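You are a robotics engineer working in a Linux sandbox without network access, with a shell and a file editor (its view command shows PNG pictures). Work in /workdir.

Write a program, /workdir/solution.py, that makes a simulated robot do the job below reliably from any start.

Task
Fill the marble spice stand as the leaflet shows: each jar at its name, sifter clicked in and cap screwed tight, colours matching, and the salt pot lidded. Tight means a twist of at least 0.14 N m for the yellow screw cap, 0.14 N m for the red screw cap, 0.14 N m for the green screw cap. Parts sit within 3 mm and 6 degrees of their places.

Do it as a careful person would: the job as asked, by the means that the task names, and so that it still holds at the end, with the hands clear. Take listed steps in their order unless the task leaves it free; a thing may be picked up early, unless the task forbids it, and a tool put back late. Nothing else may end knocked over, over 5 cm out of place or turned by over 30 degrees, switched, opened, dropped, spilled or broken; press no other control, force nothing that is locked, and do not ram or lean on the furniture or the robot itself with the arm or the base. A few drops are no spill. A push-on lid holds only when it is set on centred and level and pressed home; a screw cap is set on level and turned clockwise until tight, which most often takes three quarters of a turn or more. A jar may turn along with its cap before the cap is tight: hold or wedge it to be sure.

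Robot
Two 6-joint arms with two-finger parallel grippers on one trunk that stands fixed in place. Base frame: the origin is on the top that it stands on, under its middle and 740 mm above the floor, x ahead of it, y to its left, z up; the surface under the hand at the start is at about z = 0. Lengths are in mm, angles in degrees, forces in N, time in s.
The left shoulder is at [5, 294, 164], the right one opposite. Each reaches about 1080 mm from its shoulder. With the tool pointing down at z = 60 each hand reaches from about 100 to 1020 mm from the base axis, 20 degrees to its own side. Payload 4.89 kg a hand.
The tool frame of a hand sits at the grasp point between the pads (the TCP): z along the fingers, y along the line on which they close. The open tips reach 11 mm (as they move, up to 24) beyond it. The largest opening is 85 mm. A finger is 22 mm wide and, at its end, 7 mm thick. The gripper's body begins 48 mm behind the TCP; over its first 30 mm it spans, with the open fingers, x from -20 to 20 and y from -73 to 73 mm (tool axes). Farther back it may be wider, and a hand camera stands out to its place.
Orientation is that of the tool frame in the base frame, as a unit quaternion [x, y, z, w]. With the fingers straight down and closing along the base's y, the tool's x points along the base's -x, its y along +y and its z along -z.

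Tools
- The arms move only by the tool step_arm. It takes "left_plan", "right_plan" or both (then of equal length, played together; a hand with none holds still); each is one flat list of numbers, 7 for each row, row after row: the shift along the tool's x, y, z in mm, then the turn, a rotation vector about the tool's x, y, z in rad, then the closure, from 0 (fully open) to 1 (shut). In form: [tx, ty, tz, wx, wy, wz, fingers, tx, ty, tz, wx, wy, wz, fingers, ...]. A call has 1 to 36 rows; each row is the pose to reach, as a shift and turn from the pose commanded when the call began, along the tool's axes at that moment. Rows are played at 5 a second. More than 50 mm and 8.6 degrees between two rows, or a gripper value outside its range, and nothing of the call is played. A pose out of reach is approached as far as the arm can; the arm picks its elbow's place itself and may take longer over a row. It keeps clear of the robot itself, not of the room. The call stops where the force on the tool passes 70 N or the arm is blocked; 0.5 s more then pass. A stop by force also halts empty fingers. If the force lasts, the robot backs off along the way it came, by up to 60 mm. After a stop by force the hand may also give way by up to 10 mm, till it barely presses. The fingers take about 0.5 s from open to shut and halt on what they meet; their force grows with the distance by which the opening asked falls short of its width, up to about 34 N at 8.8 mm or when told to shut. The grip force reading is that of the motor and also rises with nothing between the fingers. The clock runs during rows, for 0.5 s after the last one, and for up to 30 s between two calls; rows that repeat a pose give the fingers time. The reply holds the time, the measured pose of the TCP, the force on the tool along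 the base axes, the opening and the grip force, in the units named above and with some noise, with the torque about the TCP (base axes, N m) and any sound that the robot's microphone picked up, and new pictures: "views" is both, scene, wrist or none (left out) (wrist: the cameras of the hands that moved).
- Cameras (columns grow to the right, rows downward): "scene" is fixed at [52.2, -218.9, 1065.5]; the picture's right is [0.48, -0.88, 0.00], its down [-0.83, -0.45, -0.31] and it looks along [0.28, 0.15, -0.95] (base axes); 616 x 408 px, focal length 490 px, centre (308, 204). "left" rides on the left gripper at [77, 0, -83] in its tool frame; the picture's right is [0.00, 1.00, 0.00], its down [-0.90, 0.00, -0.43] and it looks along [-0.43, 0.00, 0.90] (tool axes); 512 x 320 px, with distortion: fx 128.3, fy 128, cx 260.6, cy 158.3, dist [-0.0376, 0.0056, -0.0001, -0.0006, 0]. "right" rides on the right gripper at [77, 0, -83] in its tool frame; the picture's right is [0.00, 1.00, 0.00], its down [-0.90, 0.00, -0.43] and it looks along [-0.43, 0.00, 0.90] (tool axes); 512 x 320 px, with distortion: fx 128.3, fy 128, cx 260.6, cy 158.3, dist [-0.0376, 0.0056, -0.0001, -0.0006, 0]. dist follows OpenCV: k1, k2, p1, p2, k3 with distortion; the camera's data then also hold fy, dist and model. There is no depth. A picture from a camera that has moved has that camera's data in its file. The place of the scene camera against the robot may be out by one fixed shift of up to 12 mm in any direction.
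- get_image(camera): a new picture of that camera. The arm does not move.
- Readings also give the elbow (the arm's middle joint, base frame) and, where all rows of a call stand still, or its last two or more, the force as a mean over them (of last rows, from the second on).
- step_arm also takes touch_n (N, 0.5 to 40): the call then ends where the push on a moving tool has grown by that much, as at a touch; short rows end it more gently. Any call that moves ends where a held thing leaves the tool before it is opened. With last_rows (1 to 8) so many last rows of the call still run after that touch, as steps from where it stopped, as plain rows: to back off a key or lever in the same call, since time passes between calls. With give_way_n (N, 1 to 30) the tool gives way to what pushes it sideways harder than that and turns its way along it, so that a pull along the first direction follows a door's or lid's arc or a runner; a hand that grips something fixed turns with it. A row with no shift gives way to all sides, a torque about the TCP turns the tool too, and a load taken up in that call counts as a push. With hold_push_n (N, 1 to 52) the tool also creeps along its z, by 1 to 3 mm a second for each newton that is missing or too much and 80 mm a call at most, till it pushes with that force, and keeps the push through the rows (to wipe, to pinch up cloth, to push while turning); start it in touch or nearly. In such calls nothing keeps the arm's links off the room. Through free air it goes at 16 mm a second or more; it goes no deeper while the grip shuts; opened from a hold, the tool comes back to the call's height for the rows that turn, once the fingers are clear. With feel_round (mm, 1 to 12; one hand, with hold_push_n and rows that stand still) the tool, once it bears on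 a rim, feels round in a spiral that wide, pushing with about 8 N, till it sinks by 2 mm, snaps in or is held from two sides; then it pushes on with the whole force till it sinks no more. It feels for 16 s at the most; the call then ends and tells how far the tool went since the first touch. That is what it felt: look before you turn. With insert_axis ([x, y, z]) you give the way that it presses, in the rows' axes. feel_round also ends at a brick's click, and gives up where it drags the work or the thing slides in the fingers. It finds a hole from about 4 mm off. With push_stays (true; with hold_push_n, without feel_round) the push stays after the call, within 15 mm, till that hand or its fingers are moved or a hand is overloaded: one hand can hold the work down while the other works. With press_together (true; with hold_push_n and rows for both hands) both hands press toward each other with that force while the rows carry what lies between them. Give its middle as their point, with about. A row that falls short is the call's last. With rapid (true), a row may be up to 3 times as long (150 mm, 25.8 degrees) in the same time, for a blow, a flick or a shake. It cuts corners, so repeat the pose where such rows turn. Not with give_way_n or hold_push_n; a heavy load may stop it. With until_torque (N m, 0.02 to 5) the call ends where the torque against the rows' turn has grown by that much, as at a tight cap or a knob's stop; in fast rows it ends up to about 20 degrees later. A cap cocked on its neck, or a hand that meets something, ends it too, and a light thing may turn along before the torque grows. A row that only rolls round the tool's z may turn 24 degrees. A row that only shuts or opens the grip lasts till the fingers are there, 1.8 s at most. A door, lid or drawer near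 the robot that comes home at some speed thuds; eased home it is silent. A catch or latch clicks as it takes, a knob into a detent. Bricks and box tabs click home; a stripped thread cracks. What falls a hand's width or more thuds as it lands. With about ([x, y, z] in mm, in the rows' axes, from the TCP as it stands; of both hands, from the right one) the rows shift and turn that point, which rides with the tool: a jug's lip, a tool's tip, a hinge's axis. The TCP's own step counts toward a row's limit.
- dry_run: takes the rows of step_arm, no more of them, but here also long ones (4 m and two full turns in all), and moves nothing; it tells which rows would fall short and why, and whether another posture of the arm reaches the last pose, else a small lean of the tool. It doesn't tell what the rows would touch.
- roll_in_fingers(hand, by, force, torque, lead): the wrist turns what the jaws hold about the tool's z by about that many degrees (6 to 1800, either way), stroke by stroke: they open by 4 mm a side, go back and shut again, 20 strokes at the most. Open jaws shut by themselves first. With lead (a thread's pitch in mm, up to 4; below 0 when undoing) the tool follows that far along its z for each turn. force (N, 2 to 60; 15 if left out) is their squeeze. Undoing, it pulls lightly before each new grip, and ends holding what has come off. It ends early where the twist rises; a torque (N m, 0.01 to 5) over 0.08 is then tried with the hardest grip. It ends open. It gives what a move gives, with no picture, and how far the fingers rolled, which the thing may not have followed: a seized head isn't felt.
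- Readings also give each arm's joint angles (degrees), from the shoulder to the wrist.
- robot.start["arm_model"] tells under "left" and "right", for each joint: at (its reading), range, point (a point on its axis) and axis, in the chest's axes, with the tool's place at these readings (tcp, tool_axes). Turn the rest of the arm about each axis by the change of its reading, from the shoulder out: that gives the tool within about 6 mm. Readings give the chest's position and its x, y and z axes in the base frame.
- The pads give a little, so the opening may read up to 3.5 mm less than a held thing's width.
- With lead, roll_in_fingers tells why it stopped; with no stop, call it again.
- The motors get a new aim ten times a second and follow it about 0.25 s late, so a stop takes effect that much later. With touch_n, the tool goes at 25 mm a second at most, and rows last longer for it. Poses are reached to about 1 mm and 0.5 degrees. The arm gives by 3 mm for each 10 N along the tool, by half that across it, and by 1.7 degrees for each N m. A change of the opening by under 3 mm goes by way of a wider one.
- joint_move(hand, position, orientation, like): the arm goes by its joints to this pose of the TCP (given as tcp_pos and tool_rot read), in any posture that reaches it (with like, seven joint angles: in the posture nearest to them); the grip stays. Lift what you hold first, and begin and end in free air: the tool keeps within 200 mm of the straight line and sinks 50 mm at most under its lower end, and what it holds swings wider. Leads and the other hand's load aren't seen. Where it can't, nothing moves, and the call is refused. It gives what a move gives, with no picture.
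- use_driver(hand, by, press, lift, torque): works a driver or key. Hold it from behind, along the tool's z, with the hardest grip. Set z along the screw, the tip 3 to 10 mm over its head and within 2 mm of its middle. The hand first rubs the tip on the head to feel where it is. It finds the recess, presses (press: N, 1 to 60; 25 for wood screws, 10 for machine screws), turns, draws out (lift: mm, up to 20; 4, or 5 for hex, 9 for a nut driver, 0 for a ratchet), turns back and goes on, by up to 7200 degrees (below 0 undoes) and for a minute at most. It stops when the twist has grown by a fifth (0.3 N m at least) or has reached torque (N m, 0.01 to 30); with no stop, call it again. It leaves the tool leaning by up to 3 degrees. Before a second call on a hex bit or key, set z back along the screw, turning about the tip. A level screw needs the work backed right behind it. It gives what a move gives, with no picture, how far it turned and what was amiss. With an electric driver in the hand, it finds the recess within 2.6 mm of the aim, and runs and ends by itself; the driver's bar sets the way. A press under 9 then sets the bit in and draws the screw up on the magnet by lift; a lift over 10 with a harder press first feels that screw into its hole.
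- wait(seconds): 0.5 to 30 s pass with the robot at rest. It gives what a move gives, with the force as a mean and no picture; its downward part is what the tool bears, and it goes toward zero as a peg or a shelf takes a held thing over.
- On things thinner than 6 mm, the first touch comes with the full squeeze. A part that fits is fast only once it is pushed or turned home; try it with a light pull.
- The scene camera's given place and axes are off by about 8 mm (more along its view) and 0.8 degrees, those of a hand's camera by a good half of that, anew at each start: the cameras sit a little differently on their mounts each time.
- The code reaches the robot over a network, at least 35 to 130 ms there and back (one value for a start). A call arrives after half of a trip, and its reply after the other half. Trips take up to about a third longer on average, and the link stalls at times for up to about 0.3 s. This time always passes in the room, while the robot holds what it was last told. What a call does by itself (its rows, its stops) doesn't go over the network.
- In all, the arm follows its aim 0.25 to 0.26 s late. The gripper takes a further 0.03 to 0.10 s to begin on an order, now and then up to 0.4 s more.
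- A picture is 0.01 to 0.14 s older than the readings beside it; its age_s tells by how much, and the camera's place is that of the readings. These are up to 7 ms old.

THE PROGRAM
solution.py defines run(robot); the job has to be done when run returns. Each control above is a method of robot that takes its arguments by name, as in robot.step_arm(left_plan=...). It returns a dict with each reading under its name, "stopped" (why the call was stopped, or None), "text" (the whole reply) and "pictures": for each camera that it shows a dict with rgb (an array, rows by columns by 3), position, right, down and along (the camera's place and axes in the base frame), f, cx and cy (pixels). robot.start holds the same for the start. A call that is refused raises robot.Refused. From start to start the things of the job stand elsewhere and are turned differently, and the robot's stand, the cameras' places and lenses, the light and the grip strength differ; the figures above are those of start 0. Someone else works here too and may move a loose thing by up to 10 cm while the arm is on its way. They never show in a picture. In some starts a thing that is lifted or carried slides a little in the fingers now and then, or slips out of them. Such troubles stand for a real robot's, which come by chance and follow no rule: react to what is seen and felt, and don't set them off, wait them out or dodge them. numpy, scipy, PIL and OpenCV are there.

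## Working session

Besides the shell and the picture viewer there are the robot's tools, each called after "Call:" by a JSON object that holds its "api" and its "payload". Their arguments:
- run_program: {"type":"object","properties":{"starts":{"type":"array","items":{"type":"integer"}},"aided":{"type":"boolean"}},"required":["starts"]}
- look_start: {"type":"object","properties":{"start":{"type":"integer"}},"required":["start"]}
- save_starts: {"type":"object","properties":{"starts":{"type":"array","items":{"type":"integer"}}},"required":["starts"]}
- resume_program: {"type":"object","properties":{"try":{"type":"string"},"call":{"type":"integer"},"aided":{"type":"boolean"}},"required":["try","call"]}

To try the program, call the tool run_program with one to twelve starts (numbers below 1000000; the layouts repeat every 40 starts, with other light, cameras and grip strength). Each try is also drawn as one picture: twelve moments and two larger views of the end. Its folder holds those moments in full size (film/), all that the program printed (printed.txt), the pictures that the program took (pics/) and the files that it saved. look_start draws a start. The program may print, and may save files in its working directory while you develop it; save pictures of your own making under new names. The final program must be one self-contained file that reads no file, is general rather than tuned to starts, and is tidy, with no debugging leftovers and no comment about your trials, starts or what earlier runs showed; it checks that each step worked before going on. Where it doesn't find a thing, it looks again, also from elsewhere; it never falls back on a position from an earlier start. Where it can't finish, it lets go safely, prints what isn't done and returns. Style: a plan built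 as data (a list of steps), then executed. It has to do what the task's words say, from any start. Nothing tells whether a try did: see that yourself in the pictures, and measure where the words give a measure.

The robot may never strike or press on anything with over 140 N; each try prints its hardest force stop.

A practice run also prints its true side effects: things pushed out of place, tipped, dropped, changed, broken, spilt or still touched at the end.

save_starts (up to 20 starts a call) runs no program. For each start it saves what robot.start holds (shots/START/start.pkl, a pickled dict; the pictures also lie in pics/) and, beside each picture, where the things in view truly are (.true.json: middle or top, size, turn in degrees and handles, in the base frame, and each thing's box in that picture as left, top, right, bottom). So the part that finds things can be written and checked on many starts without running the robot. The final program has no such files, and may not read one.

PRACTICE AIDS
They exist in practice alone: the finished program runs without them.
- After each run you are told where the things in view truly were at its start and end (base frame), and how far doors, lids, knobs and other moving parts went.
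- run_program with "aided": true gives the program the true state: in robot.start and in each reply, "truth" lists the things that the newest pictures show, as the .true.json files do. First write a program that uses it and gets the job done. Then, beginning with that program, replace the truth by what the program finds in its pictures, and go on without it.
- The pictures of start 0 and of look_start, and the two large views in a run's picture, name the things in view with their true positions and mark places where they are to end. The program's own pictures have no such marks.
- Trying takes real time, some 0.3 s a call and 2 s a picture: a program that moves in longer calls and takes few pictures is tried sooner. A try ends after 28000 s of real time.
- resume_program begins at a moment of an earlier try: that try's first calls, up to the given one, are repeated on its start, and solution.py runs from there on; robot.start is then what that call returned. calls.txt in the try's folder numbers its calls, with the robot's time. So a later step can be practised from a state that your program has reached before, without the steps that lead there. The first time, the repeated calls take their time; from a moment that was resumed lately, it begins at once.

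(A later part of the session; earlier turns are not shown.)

```bash
cd /workdir && sed -n 100,135p src/30_hand.py && diff -r src src_041; ls
```

```text
        return None if joints is None else Posture(self.side, joints, self.width)

    def postures_to(self, start, goal):
        """Postures along a straight way, or None if a part of it is out of reach."""
        postures = [self.posture_at(pose) for pose in straight(start, goal, 20)]
        return None if None in postures else postures

    def underside(self, pose):
        """Height of the lowest point of fingers and load with the tool at pose."""
        low = (place_balls(pose, finger_balls(self.width)) @ [0, 0, 1, -1]).min()
        return min(low, self.load.lowest(pose @ self.hold)) if self.load else low

    def clear(self, postures, obstacles, gap, spare=0.0):
        """Whether arm and load keep gap to the obstacles, and spare to the robot, throughout."""
        for posture in postures:
            if posture is None or posture.self_gap() < spare or posture.room_gap(obstacles) < gap:
                return False
            if self.load:
                balls = place_balls(posture.tool @ self.hold, self.load.balls())
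                if (min(obstacles.gaps(balls).min(), ball_gap(balls, posture.post)) < gap
                        or ball_gap(balls, posture.hub) < 0):
                    return False
        return True

    def can_pass(self, poses, obstacles, gap=2.0):
        """Whether the straight ways from each of the poses to the next are clear."""
        ways = (self.postures_to(a, b) for a, b in zip(poses, poses[1:]))
        return (self.clear([self.posture_at(poses[-1]), self.posture_at(poses[0])], obstacles, gap)
                and all(way and self.clear(way, obstacles, gap) for way in ways))

    def raised(self, pose, height=CRUISE):
        return shifted(pose, Z * max(height - self.underside(pose), 0))

    def swing(self, stops, step):
        """Postures from each of the stops to the next, with all joints turning evenly."""
        for a, b in zip(stops, stops[1:]):
diff -r src/30_hand.py src_041/30_hand.py
119,120c119
<                 if (min(obstacles.gaps(balls).min(), ball_gap(balls, posture.post)) < gap
<                         or ball_gap(balls, posture.hub) < 0):
---
>                 if min(obstacles.gaps(balls).min(), ball_gap(balls, posture.post)) < gap:
__pycache__
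dev
lg.sh
mk.sh
mont.py
pics
runs
shots
solution.py
src
src_016
src_017b
src_019
src_032
src_033
src_034
src_035
src_036
src_038
src_040
src_041
start0
truth.py
v
```

```bash
cd /workdir && cat src/*.py > solution.py && python3 dev/unused.py; awk 'length>100' src/*.py; wc -l src/*.py; md5sum solution.py; sed -n 1,620p solution.py
```

```text
arg stand_edges eye
arg underside_edges eye
def run
undefined set()
no doc ['__init__', '__init__', '__init__', '__init__']
   95 src/00_head.py
  211 src/10_things.py
  132 src/20_arm.py
  283 src/30_hand.py
  167 src/40_view.py
  230 src/50_search.py
  206 src/55_edges.py
  278 src/60_find.py
  304 src/70_grasp.py
  205 src/80_skills.py
   54 src/90_plan.py
 2165 total
74c19238bf3f4a1e665fe6cb0a250eac  solution.py
"""Fill the marble spice stand: jars, sifters, screw caps, salt pot and lid.

Lengths are in mm and angles in degrees.  A pose is a 4 x 4 matrix.  The file holds, in this
order: geometry, the things of the job, the arms, the cameras, the skills and the plan.
"""
import copy
import itertools
from collections import namedtuple
from functools import cached_property, partial

import cv2
import numpy as np
from scipy.ndimage import gaussian_filter1d
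from scipy.spatial.transform import Rotation

# ---------------------------------------------------------------------------------- geometry

X, Y, Z = np.eye(3)


class Trouble(Exception):
    """A step did not work out as expected."""


def unit(v):
    return v / np.maximum(np.linalg.norm(v, axis=-1, keepdims=True), 1e-9)


def turn(axis, degrees):
    return Rotation.from_rotvec(unit(np.asarray(axis, float)) * np.radians(degrees)).as_matrix()


def make_pose(position=(0, 0, 0), axes=None):
    pose = np.eye(4)
    pose[:3, 3] = position
    if axes is not None:
        pose[:3, :3] = axes
    return pose


def small_pose(v):
    """The pose for a shift v[:3] and a rotation vector v[3:] in degrees."""
    return make_pose(v[:3], cv2.Rodrigues(np.radians(np.asarray(v[3:6], float)))[0])


def shifted(pose, shift):
    return make_pose(pose[:3, 3] + shift, pose[:3, :3])


def inverse(pose):
    return make_pose(-pose[:3, :3].T @ pose[:3, 3], pose[:3, :3].T)


def apply(pose, points):
    return np.asarray(points, float) @ pose[:3, :3].T + pose[:3, 3]


def difference(a, b):
    """Shift and rotation vector (degrees) from pose a to pose b, along the axes of a."""
    step = inverse(a) @ b
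    return np.r_[step[:3, 3], np.degrees(Rotation.from_matrix(step[:3, :3]).as_rotvec())]


def heading(v):
    return np.degrees(np.arctan2(v[1], v[0]))


def wrapped(degrees, period=360):
    return (degrees + period / 2) % period - period / 2


def tilt_of(pose):
    return np.degrees(np.arccos(np.clip(pose[2, 2], -1, 1)))


def level(pose):
    """The same pose with its z axis swung upright the shortest way."""
    swing = turn(np.cross(pose[:3, 2], Z) + 1e-9 * X, tilt_of(pose))
    return make_pose(pose[:3, 3], swing @ pose[:3, :3])


def pointing_down(yaw, pitch=0.0):
    """Tool axes with the camera behind the heading yaw and the fingers pitched toward it."""
    return turn(Z, yaw) @ turn(Y, -pitch) @ np.diag([-1.0, 1.0, -1.0])


def ring(count, offset=0.0):
    angles = (np.arange(count) + offset) * 2 * np.pi / count
    return np.c_[np.cos(angles), np.sin(angles), np.zeros(count)]


def square(count):
    return ring(count) / np.abs(ring(count)).max(axis=1, keepdims=True)


# ------------------------------------------------------------------------ the things of the job

# A thing's frame has its origin in the middle of its foot and z along its axis.  A piece is an
# upright cylinder or square prism.  A grip has a width, a height on the axis, a depth from the
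# finger tips, a shift toward the pads' lower corner when they lean, and the step by which it can
# be turned; the first is the one to fit the thing with.  The seat is the height of the foot above
# the counter once the thing is fitted.  On its way there the thing meets its guide lead_in above
# the seat, and it comes to rest at most resting above it.
Piece = namedtuple('Piece', 'square radius bottom top')
Grip = namedtuple('Grip', 'width height depth aside step')
Kind = namedtuple('Kind', 'name pieces grips seat lead_in resting')
Solid = namedtuple('Solid', 'pose half round')

JAR = Kind('jar', [Piece(True, 22, 0, 72), Piece(False, 18, 72, 88)],
           [Grip(44, 55, 14, 0, 90), Grip(36, 82, 6, 4, 15), Grip(44, 30, 14, 0, 90)], 14, 26, 8)
POT = Kind('pot', [Piece(False, 22, 0, 55)], [Grip(44, 43, 12, 0, 15)], 14, 26, 8)
CAP = Kind('cap', [Piece(False, 22, 0, 20)], [Grip(44, 12, 8, 4, 15)], 90, 15, 7)
SIFTER = Kind('sifter', [Piece(False, 14, 0, 7), Piece(False, 18, 7, 10)],
              [Grip(36, 8.5, 3.7, 4, 15)], 95, 7, 4.5)
LID = Kind('lid', [Piece(False, 16.5, 0, 8), Piece(False, 23, 8, 14), Piece(False, 9, 14, 28)],
           [Grip(18, 23.5, 7, 4, 15)], 61, 8, 4)
UPSIDE_DOWN_GRIPS = {'cap': Grip(44, 8, 8, -4, 15), 'sifter': Grip(28, 1.5, 2.1, -7, 15),
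                     'lid': Grip(46, 11, 6, -4, 15)}

SPICE_PAINTS = {'yellow': 'ochre', 'red': 'red', 'green': 'olive'}
NECK_BORE, POT_BORE, CAP_BORE = 15.5, 18.5, 18.5
LABEL_HEIGHT, LABEL_HALF = 45.8, (16.3, 9.3)

STAND_HALF = np.array([155.0, 40.0, 20.0])
STAND_TOP = 40.0
POCKETS = {'yellow': -112.5, 'red': -37.5, 'green': 37.5, 'blue': 112.5}
STRIP_Y, STRIP_HALF = -33.0, (21.9, 3.8)
BOARD_TOP = 8.0
BOARD_HALVES = {'left': np.array([110.0, 95.0, 0.0]), 'right': np.array([120.0, 110.0, 0.0])}
DISH_HALF = np.array([65.0, 102.0, 16.0])
LEAFLET_WIDTH, LEAFLET_LENGTH, LEAFLET_LEAN = 420.0, 297.0, 27.0


def box(low, high, frame=np.eye(4)):
    low, high = np.array(low, float), np.array(high, float)
    return Solid(frame @ make_pose((low + high) / 2), (high - low) / 2, False)


def rod(a, b, radius):
    a, b = np.array(a, float), np.array(b, float)
    along = unit(b - a)
    across = unit(np.cross(Y, along))
    axes = np.c_[across, np.cross(along, across), along]
    half = np.array([radius, radius, np.linalg.norm(b - a) / 2])
    return Solid(make_pose((a + b) / 2, axes), half, True)


class Solids:
    """Boxes and cylinders that stand in the way of the robot or of its view."""

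    def __init__(self, solids):
        self.middles = np.array([s.pose[:3, 3] for s in solids])
        self.axes = np.array([s.pose[:3, :3] for s in solids])
        self.halves = np.array([s.half for s in solids])
        self.round = np.array([s.round for s in solids])

    def gaps(self, balls):
        """How far each of the balls (rows of x, y, z, radius) stays from the nearest solid."""
        local = (balls[None, :, :3] - self.middles[:, None]) @ self.axes
        out = np.abs(local) - self.halves[:, None]
        radial = np.hypot(local[self.round, :, 0], local[self.round, :, 1])
        out[self.round, :, 0] = radial - self.halves[self.round, :1]
        out[self.round, :, 1] = -1e3
        distance = np.linalg.norm(np.maximum(out, 0), axis=2) + np.minimum(out.max(axis=2), 0)
        return distance.min(axis=0) - balls[:, 3]

    def hide(self, eye, points):
        """Whether the line of sight from eye to each of the points runs through a solid."""
        start = (eye - self.middles[:, None]) @ self.axes
        step = (points - eye) @ self.axes + 1e-9
        ends = (np.array([-1, 1])[:, None, None, None] * self.halves[:, None] - start) / step
        enter, leave = ends.min(axis=0).max(axis=2), ends.max(axis=0).min(axis=2)
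        nearest = -(start * step)[..., :2].sum(axis=2) / (step[..., :2] ** 2).sum(axis=2)
        nearest = np.minimum(np.maximum(nearest, np.maximum(enter, 0)), np.minimum(leave, 1))
        radial = np.linalg.norm((start + nearest[..., None] * step)[..., :2], axis=2)
        inside = ~self.round[:, None] | (radial < self.halves[:, :1])
        return ((np.maximum(enter, 0) < np.minimum(leave, 1)) & inside).any(axis=0)


class Part:
    """A loose part; pose is None as long as it is not found, and tried lists earlier grasps."""

    def __init__(self, name, kind, colour):
        self.name, self.kind, self.colour = name, kind, colour
        self.paint = SPICE_PAINTS[colour] if kind is JAR else colour
        self.pocket = 'blue' if kind is LID else colour
        self.pose, self.flat, self.fitted = None, False, False
        self.tried = []

    @property
    def height(self):
        return self.kind.pieces[-1].top

    @property
    def widest(self):
        return max(self.kind.pieces, key=lambda piece: piece.radius)

    @property
    def middle(self):
        return apply(self.pose, Z * self.height / 2)

    def solids(self, pose):
        return [Solid(pose @ make_pose(Z * (p.bottom + p.top) / 2),
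                      np.array([p.radius, p.radius, (p.top - p.bottom) / 2]), not p.square)
                for p in self.kind.pieces]

    def corners(self):
        """Points along the edges of the part, in its own frame."""
        return np.vstack([(square if piece.square else ring)(16) * piece.radius + Z * z
                          for piece in self.kind.pieces for z in (piece.bottom, piece.top)])

    def balls(self):
        corners = self.corners()[::2]
        return np.c_[corners, np.zeros(len(corners))]

    def lowest(self, pose):
        return apply(pose, self.corners())[:, 2].min()


class Room:
    """What is known of the counter and of all that stands on it."""

    def __init__(self):
        self.stand = None
        self.leaflet = None
        self.dish = None
        self.boards = {}
        self.touched = []
        self.back_wall, self.left_wall = 670.0, 580.0
        parts = [Part(f'{spice} jar', JAR, colour) for spice, colour in
                 (('turmeric', 'yellow'), ('paprika', 'red'), ('parsley', 'green'))]
        parts += [Part(f'{colour} {kind.name}', kind, colour)
                  for kind in (SIFTER, CAP) for colour in ('yellow', 'red', 'green')]
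        parts += [Part('salt pot', POT, 'blue'), Part('salt pot lid', LID, 'brown')]
        self.parts = {part.name: part for part in parts}
        self.play = {colour: np.zeros(3) for colour in POCKETS}

    def seat(self, part):
        """The pose of the part when fitted, given how its jar or pot sits in the pocket.

        The lid has some play of its own, with which it makes up for half of the pot's.
        """
        play = self.play[part.pocket] * (0.5 if part.kind is LID else 1.0)
        return self.stand @ make_pose(play + (POCKETS[part.pocket], 0, part.kind.seat))

    def loose_parts(self):
        return [part for part in self.parts.values() if part.pose is not None and not part.fitted]

    def stack(self, part):
        """The parts that are fitted in the same pocket, from the bottom up."""
        return [p for p in self.parts.values() if p.fitted and p.pocket == part.pocket]

    def under(self, part):
        """The parts that this one lies on, if it lies on top of its jar or pot."""
        near = np.linalg.norm(part.pose[:3, 3] - self.seat(part)[:3, 3]) < 25
        return self.stack(part) if near else []

    def landing(self, part, pose):
        """Where the part would come to rest if it fell straight down from pose."""
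        obstacles = self.obstacles([part])
        while part.lowest(pose) > 4 and obstacles.gaps(place_balls(pose, part.balls())).min() > 0:
            pose = shifted(pose, -2 * Z)
        return pose

    def place_stand(self, pose):
        self.stand = pose
        for part in self.parts.values():
            if part.fitted:
                part.pose = self.seat(part)

    def beside_boards(self, points):
        """How far points lie outside the boards, seen from above; below zero on a board."""
        slabs = [Solid(pose, BOARD_HALVES[side] + Z * 1e3, False)
                 for side, pose in self.boards.items()]
        return Solids(slabs).gaps(np.c_[points, np.zeros(len(points))])

    def ground(self, points, margin=0.0):
        return np.where(self.beside_boards(points) < margin, BOARD_TOP, 0.0)

    def furniture(self):
        """Walls, the camera mast, leaflet and dish, and what a hand has met unawares."""
        solids = [box((-400, self.left_wall, -50), (900, 1200, 1500)),
                  box((self.back_wall, -1200, -50), (1200, 1200, 1500)),
                  rod((0, 0, 0), (0, 0, 90), 55),
                  box((-130, -26, 80), (75, 26, 108)),
                  rod((0, 0, 100), (-200, 0, 800), 20)]
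        if self.leaflet is not None:
            half = LEAFLET_WIDTH / 2
            face = self.leaflet @ make_pose(axes=turn(Y, LEAFLET_LEAN))
            solids += [box((0, -half, 0), (30, half, LEAFLET_LENGTH), face),
                       box((0, -half, 0), (193, half, 6), self.leaflet),
                       box((90, -half, 0), (193, half, 170), self.leaflet)]
        if self.dish is not None:
            solids.append(box(-DISH_HALF * [1, 1, 0], DISH_HALF * [1, 1, 2], self.dish))
        return solids + self.touched

    def obstacles(self, without=()):
        solids = self.furniture()
        if self.stand is not None and 'stand' not in without:
            solids.append(Solid(self.stand @ make_pose(Z * STAND_HALF[2]), STAND_HALF, False))
        for part in self.parts.values():
            if part.pose is not None and part not in without:
                solids += part.solids(part.pose)
        return Solids(solids)


# -------------------------------------------------------------------------------- the arm model

MIRROR = {'left': np.array([1.0, -1.0, 1.0]), 'right': np.ones(3)}
SHOULDER = np.array([60.0, -420.0, 164.0])
UPPER_ARM, FOREARM, WRIST_OFFSET, WRIST_LINK, TOOL_LENGTH = 425.0, 392.0, 134.0, 100.0, 242.0
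JOINT_LOW = np.array([-166, -92, 8, -60, 20, -168])
JOINT_HIGH = np.array([166, 108, 162.5, 265, 160, 168])
OPEN = 85.0
BASES = {side: np.array([(*(SHOULDER * mirror)[:2], z, 65 if z < 60 else 51)
                         for z in (0, 24, 48, 78, 108, 138, 168, 198)])
         for side, mirror in MIRROR.items()}
# The robot keeps these balls, which stand for the open hand, a margin away from its own body.
GUARDED = np.array([(x, side * y, 10.6, 0) for x in (-11, 11) for y in (42.5, 49.5)
                    for side in (1, -1)]
                   + [(0, 57, -47, 21), (0, -57, -47, 21), (0, 0, -95, 47), (0, 0, -135, 42),
                      (82, 0, -105, 18)])
SELF_MARGIN, ARM_MARGIN = 40.0, 42.0


def joints_for(side, pose):
    """Joint angles that put the tool at pose with the elbow up, or None if there are none."""
    mirror = MIRROR[side]
    x, z = pose[:3, 0] * mirror, pose[:3, 2] * mirror
    wrist = pose[:3, 3] * mirror - TOOL_LENGTH * z - SHOULDER
    radius = np.hypot(wrist[0], wrist[1])
    if radius <= WRIST_OFFSET:
        return None
    pan = np.arctan2(wrist[1], wrist[0]) - np.arcsin(WRIST_OFFSET / radius)
    ahead, aside = np.array([[np.cos(pan), np.sin(pan), 0], [-np.sin(pan), np.cos(pan), 0]])
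    link = unit(np.cross(z, aside))
    end = wrist - WRIST_LINK * link
    out, up = end @ ahead, end[2]
    cosine = (out ** 2 + up ** 2 - UPPER_ARM ** 2 - FOREARM ** 2) / (2 * UPPER_ARM * FOREARM)
    if abs(cosine) > 1:
        return None
    elbow = np.arccos(cosine)
    lift = np.arctan2(out, up) - np.arctan2(FOREARM * np.sin(elbow), UPPER_ARM + FOREARM * cosine)
    joints = np.degrees([pan, lift, elbow, lift + elbow + np.arctan2(link[2], link @ ahead),
                         np.arccos(z @ aside), np.arctan2(np.cross(x, link) @ z, -link @ x)])
    return joints if np.all((joints > JOINT_LOW) & (joints < JOINT_HIGH)) else None


def tip_reach(width):
    """How far the finger tips reach beyond the tool's centre at this opening."""
    return 57.15 * np.sqrt(1 - (width / 114.3 - 0.1) ** 2) - 32.8


def finger_balls(width):
    tip = tip_reach(width)
    return np.array([(x, side * (width / 2 + radius), tip - back, radius)
                     for side in (1, -1) for x in (-7.5, 0, 7.5)
                     for back, radius in ((3.5, 3.5), (12, 4), (22, 5), (33, 6))])


def knuckle_balls(width):
    """The inner links, which come nearer together than the fingers do."""
    return np.array([(x, side * (width / 2 + out), tip_reach(width) - back, 6)
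                     for side in (1, -1) for x in (-14, 0, 14) for back, out in ((58, 6), (70, 2))])


def palm_balls(width):
    balls = [(0, 0, -68, 20), (0, 0, -100, 44), (0, 0, -135, 42), (-42, 0, -105, 15),
             (58, 0, -108, 10), (82, 0, -96, 20)]
    for side in (1, -1):
        balls += [(0, side * (width / 2 + 13), tip_reach(width) - 48, 14),
                  (0, side * 24, -68, 20), (0, side * (45 + width / 10), -60, 20)]
    return np.array(balls, float)


def place_balls(pose, balls):
    return np.c_[apply(pose, balls[:, :3]), balls[:, 3]]


def ball_gap(a, b):
    distance = np.linalg.norm(a[:, None, :3] - b[None, :, :3], axis=2)
    return (distance - a[:, None, 3] - b[None, :, 3]).min()


class Posture:
    """An arm at given joint angles, as balls in the base frame."""

    def __init__(self, side, joints, width):
        pan, lift, elbow, bend, swing, roll = np.radians(joints)
        self.joints, mirror = joints, MIRROR[side]
        self.other_base = BASES[side] * [1, -1, 1, 1]
        ahead, aside = np.array([[np.cos(pan), np.sin(pan), 0], [-np.sin(pan), np.cos(pan), 0]])
        knee = SHOULDER + UPPER_ARM * (np.sin(lift) * ahead + np.cos(lift) * Z)
        end = knee + FOREARM * (np.sin(lift + elbow) * ahead + np.cos(lift + elbow) * Z)
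        link = np.cos(bend - lift - elbow) * ahead + np.sin(bend - lift - elbow) * Z
        wrist = end + WRIST_LINK * link + WRIST_OFFSET * aside
        z = np.cos(swing) * aside + np.sin(swing) * np.cross(aside, link)
        x = -np.cos(roll) * link + np.sin(roll) * np.cross(link, z)

        def chain(a, b, radius, count):
            share = np.linspace(0, 1, count)[:, None]
            return np.c_[(a + share * (b - a)) * mirror, np.full(count, radius)]

        self.tool = make_pose((wrist + TOOL_LENGTH * z) * mirror,
                              np.c_[x * mirror, np.cross(z * mirror, x * mirror), z * mirror])
        self.upper_arm = chain(SHOULDER + 138 * aside, knee + 138 * aside, 52, 18)
        self.post = np.vstack([BASES[side], self.upper_arm])
        self.hub = chain(SHOULDER + 138 * aside, knee + 138 * aside, 83, 1)
        self.hull = np.vstack([chain(SHOULDER + 138 * aside, knee + 138 * aside, 75, 8)[1:],
                               chain(knee + 7 * aside, end + 7 * aside, 60, 9)])
        self.housing = chain(SHOULDER + 60 * aside, SHOULDER + 150 * aside, 60, 4)
        self.forearm = np.vstack([chain(knee + 27 * aside, knee + 147 * aside, 56, 4),
                                  chain(knee + 7 * aside, end + 7 * aside, 39, 12)])
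        self.wrist = np.vstack([chain(end - 13 * aside, end + 127 * aside, 40, 5),
                                chain(wrist - 110 * link, wrist + 10 * link, 40, 5),
                                chain(wrist - 20 * z, wrist + 70 * z, 40, 4)])
        self.palm = place_balls(self.tool, palm_balls(width))
        self.fingers = place_balls(self.tool, finger_balls(width))
        self.front = np.vstack([self.wrist, place_balls(self.tool, GUARDED)])
        self.links = np.vstack([self.upper_arm, self.housing, self.forearm, self.front])

    def self_gap(self):
        """Room left before the hand comes nearer to the robot's body than it is allowed to."""
        return min(ball_gap(self.front, self.post) - SELF_MARGIN,
                   ball_gap(self.front, self.housing) - 10,
                   ball_gap(self.links, self.other_base) - SELF_MARGIN - 2)

    def gap_to(self, other):
        return ball_gap(self.links, other.links) - ARM_MARGIN

    def room_gap(self, obstacles):
        """Room left to the obstacles; the hub's counts threefold, as it cannot leave its circle."""
        arm = np.vstack([self.hull, self.forearm, self.wrist, self.palm])
        return min(obstacles.gaps(arm).min() - 8, obstacles.gaps(self.fingers).min(),
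                   3 * obstacles.gaps(self.hub).min(),
                   (arm[:, 2] - arm[:, 3]).min() - BOARD_TOP - 6)


# ------------------------------------------------------------------------------ moving the hands

ROW_SHIFT, ROW_TURN, CALL_ROWS, CALL_TURN = 42.0, 7.5, 34, 160.0
CRUISE = 122.0          # fingers and loads travel at this height, above all loose things
TRAVEL_GAP = 12.0


def rows_needed(a, b, shift=ROW_SHIFT):
    step = difference(a, b)
    return max(np.linalg.norm(step[:3]) / shift, np.linalg.norm(step[3:]) / ROW_TURN)


def straight(a, b, shift=ROW_SHIFT):
    """Poses on the straight way from a to b, one for each row."""
    count, step = int(rows_needed(a, b, shift)) + 1, difference(a, b)
    return [a @ small_pose(step * i / count) for i in range(1, count + 1)]


def backed(pose, distance):
    return pose @ make_pose(-Z * distance)


def thinned(poses):
    """Those poses after the first that are needed as rows."""
    kept = poses[:1]
    for pose, following in zip(poses[1:], poses[2:]):
        if rows_needed(kept[-1], following) > 1:
            kept.append(pose)
    return kept[1:] + poses[-1:]


class Rig:
    """The robot, its latest readings and the room as it knows it."""

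    def __init__(self, robot):
        self.robot, self.reading = robot, dict(robot.start)
        self.room = Room()
        self.left, self.right = Hand(self, 'left'), Hand(self, 'right')
        self.left.other, self.right.other = self.right, self.left
        self.hands = [self.left, self.right]

    def call(self, control, **arguments):
        """Use one of the robot's controls and take in its readings."""
        try:
            reply = getattr(self.robot, control)(**arguments)
        except self.robot.Refused as refusal:
            raise Trouble(f'{control} was refused: {refusal}') from refusal
        self.reading.update(reply)
        for hand in self.hands:
            hand.width = min(hand.read('grip_width'), OPEN)
        return reply

    def last_sound(self):
        """The latest sound that was heard since this was last asked."""
        return str(self.reading.pop('heard', ''))

    def go_home(self):
        """Take both hands home, each making way for the other where that is needed."""
        for hand in self.hands * 2:
            home = next(hand.perches()).tool
            if rows_needed(hand.pose, home) > 1:
                hand.reach(home)


class Hand:
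    """One arm with its gripper and camera; load is the part held and hold its pose in the tool."""

    def __init__(self, rig, side):
        self.rig, self.room, self.side, self.other = rig, rig.room, side, None
        self.width = self.opening = OPEN
        self.load, self.hold, self.grip = None, None, None
        self.mount, self.counter_colours = np.zeros(6), []

    def read(self, name):
        return self.rig.reading[f'{self.side}_{name}']

    @property
    def pose(self):
        axes = Rotation.from_quat(self.read('tool_rot')).as_matrix()
        return make_pose(self.read('tcp_pos'), axes)

    @property
    def posture(self):
        return Posture(self.side, np.delete(self.read('joint angles'), 2), self.width)

    def bearing_of(self, point):
        return heading(point - SHOULDER * MIRROR[self.side])

    def distance_to(self, points):
        return np.linalg.norm((points - SHOULDER * MIRROR[self.side])[..., :2], axis=-1)

    def supposing(self, width, load=None, hold=None):
        """A copy of the hand with another opening and load, to plan with."""
        hand = copy.copy(self)
        hand.width, hand.load, hand.hold = width, load, hold
        return hand

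    def posture_at(self, pose):
        joints = joints_for(self.side, pose)
        return None if joints is None else Posture(self.side, joints, self.width)

    def postures_to(self, start, goal):
        """Postures along a straight way, or None if a part of it is out of reach."""
        postures = [self.posture_at(pose) for pose in straight(start, goal, 20)]
        return None if None in postures else postures

    def underside(self, pose):
        """Height of the lowest point of fingers and load with the tool at pose."""
        low = (place_balls(pose, finger_balls(self.width)) @ [0, 0, 1, -1]).min()
        return min(low, self.load.lowest(pose @ self.hold)) if self.load else low

    def clear(self, postures, obstacles, gap, spare=0.0):
        """Whether arm and load keep gap to the obstacles, and spare to the robot, throughout."""
        for posture in postures:
            if posture is None or posture.self_gap() < spare or posture.room_gap(obstacles) < gap:
                return False
            if self.load:
                balls = place_balls(posture.tool @ self.hold, self.load.balls())
                if (min(obstacles.gaps(balls).min(), ball_gap(balls, posture.post)) < gap
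                        or ball_gap(balls, posture.hub) < 0):
                    return False
        return True

    def can_pass(self, poses, obstacles, gap=2.0):
        """Whether the straight ways from each of the poses to the next are clear."""
        ways = (self.postures_to(a, b) for a, b in zip(poses, poses[1:]))
        return (self.clear([self.posture_at(poses[-1]), self.posture_at(poses[0])], obstacles, gap)
                and all(way and self.clear(way, obstacles, gap) for way in ways))

    def raised(self, pose, height=CRUISE):
        return shifted(pose, Z * max(height - self.underside(pose), 0))

    def swing(self, stops, step):
        """Postures from each of the stops to the next, with all joints turning evenly."""
        for a, b in zip(stops, stops[1:]):
            count = int(np.abs(b.joints - a.joints) @ [1, 1, 1, 0.5, 0.5, 0.3] / step) + 1
            for joints in np.linspace(a.joints, b.joints, count + 1)[1:]:
                yield Posture(self.side, joints, self.width)

    def perches(self, radii=(380, 520)):
        """Postures high over the counter, to rest in or to pass through; the first is home."""
        mirror = MIRROR[self.side]
        for height, radius, bearing in itertools.product(
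                (300, 440, 600), radii, (0, 25, -25, 50, -50, 75, -75, 100, -100)):
            place = (SHOULDER * [1, 1, 0] + radius * turn(Z, bearing) @ X + height * Z) * mirror
            posture = self.posture_at(make_pose(place, pointing_down(bearing * mirror[1])))
            if posture and abs(place[1]) < 780:
                yield posture

    def routes(self, goal, avoid=None):
        """Clear ways that lead up, across and down to goal, each as a list of postures."""
        obstacles, here = self.room.obstacles([self.load]), self.posture
        nearest = min(here.gap_to(avoid) - 1, 0) if avoid else None

        def free(postures, gap, spare):
            return postures is not None and all(
                self.clear([p], obstacles, gap, spare) and not (avoid and p.gap_to(avoid) < nearest)
                for p in postures)

        if not self.clear([self.posture_at(goal)], obstacles, 2):
            return
        legs = []
        for height in (CRUISE, 180, 280):
            top = self.raised(goal, height)
            up = self.postures_to(self.pose, self.raised(self.pose, height))
            down, over = self.postures_to(top, goal), self.posture_at(top)
            if over and free(down, 2, 0):
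                legs.append(([here] + (up if free(up, -2, -3) else []), [over] + down))
        perches = [None, *self.perches(), *self.perches([280])]
        for perch, (up, down) in itertools.product(perches, legs):
            stops = [up[-1], perch, down[0]] if perch else [up[-1], down[0]]
            gap = min(TRAVEL_GAP, *(p.room_gap(obstacles) - 2 for p in (up[-1], down[0])))
            spare = min(TRAVEL_GAP, *(p.self_gap() - 1 for p in (up[-1], down[0])))
            if all(free(self.swing(stops, step), gap, spare) for step in (20, 3)):
                yield [*up, *self.swing(stops, 1.5), *down[1:]]

    def refuges(self, postures, margin=0.0):
        """Postures that leave room for the other arm in all of these; None stands for staying."""
        def gap(mine):
            return min(p.gap_to(mine) for p in postures)

        here, obstacles = self.posture, self.room.obstacles([self.load])
```

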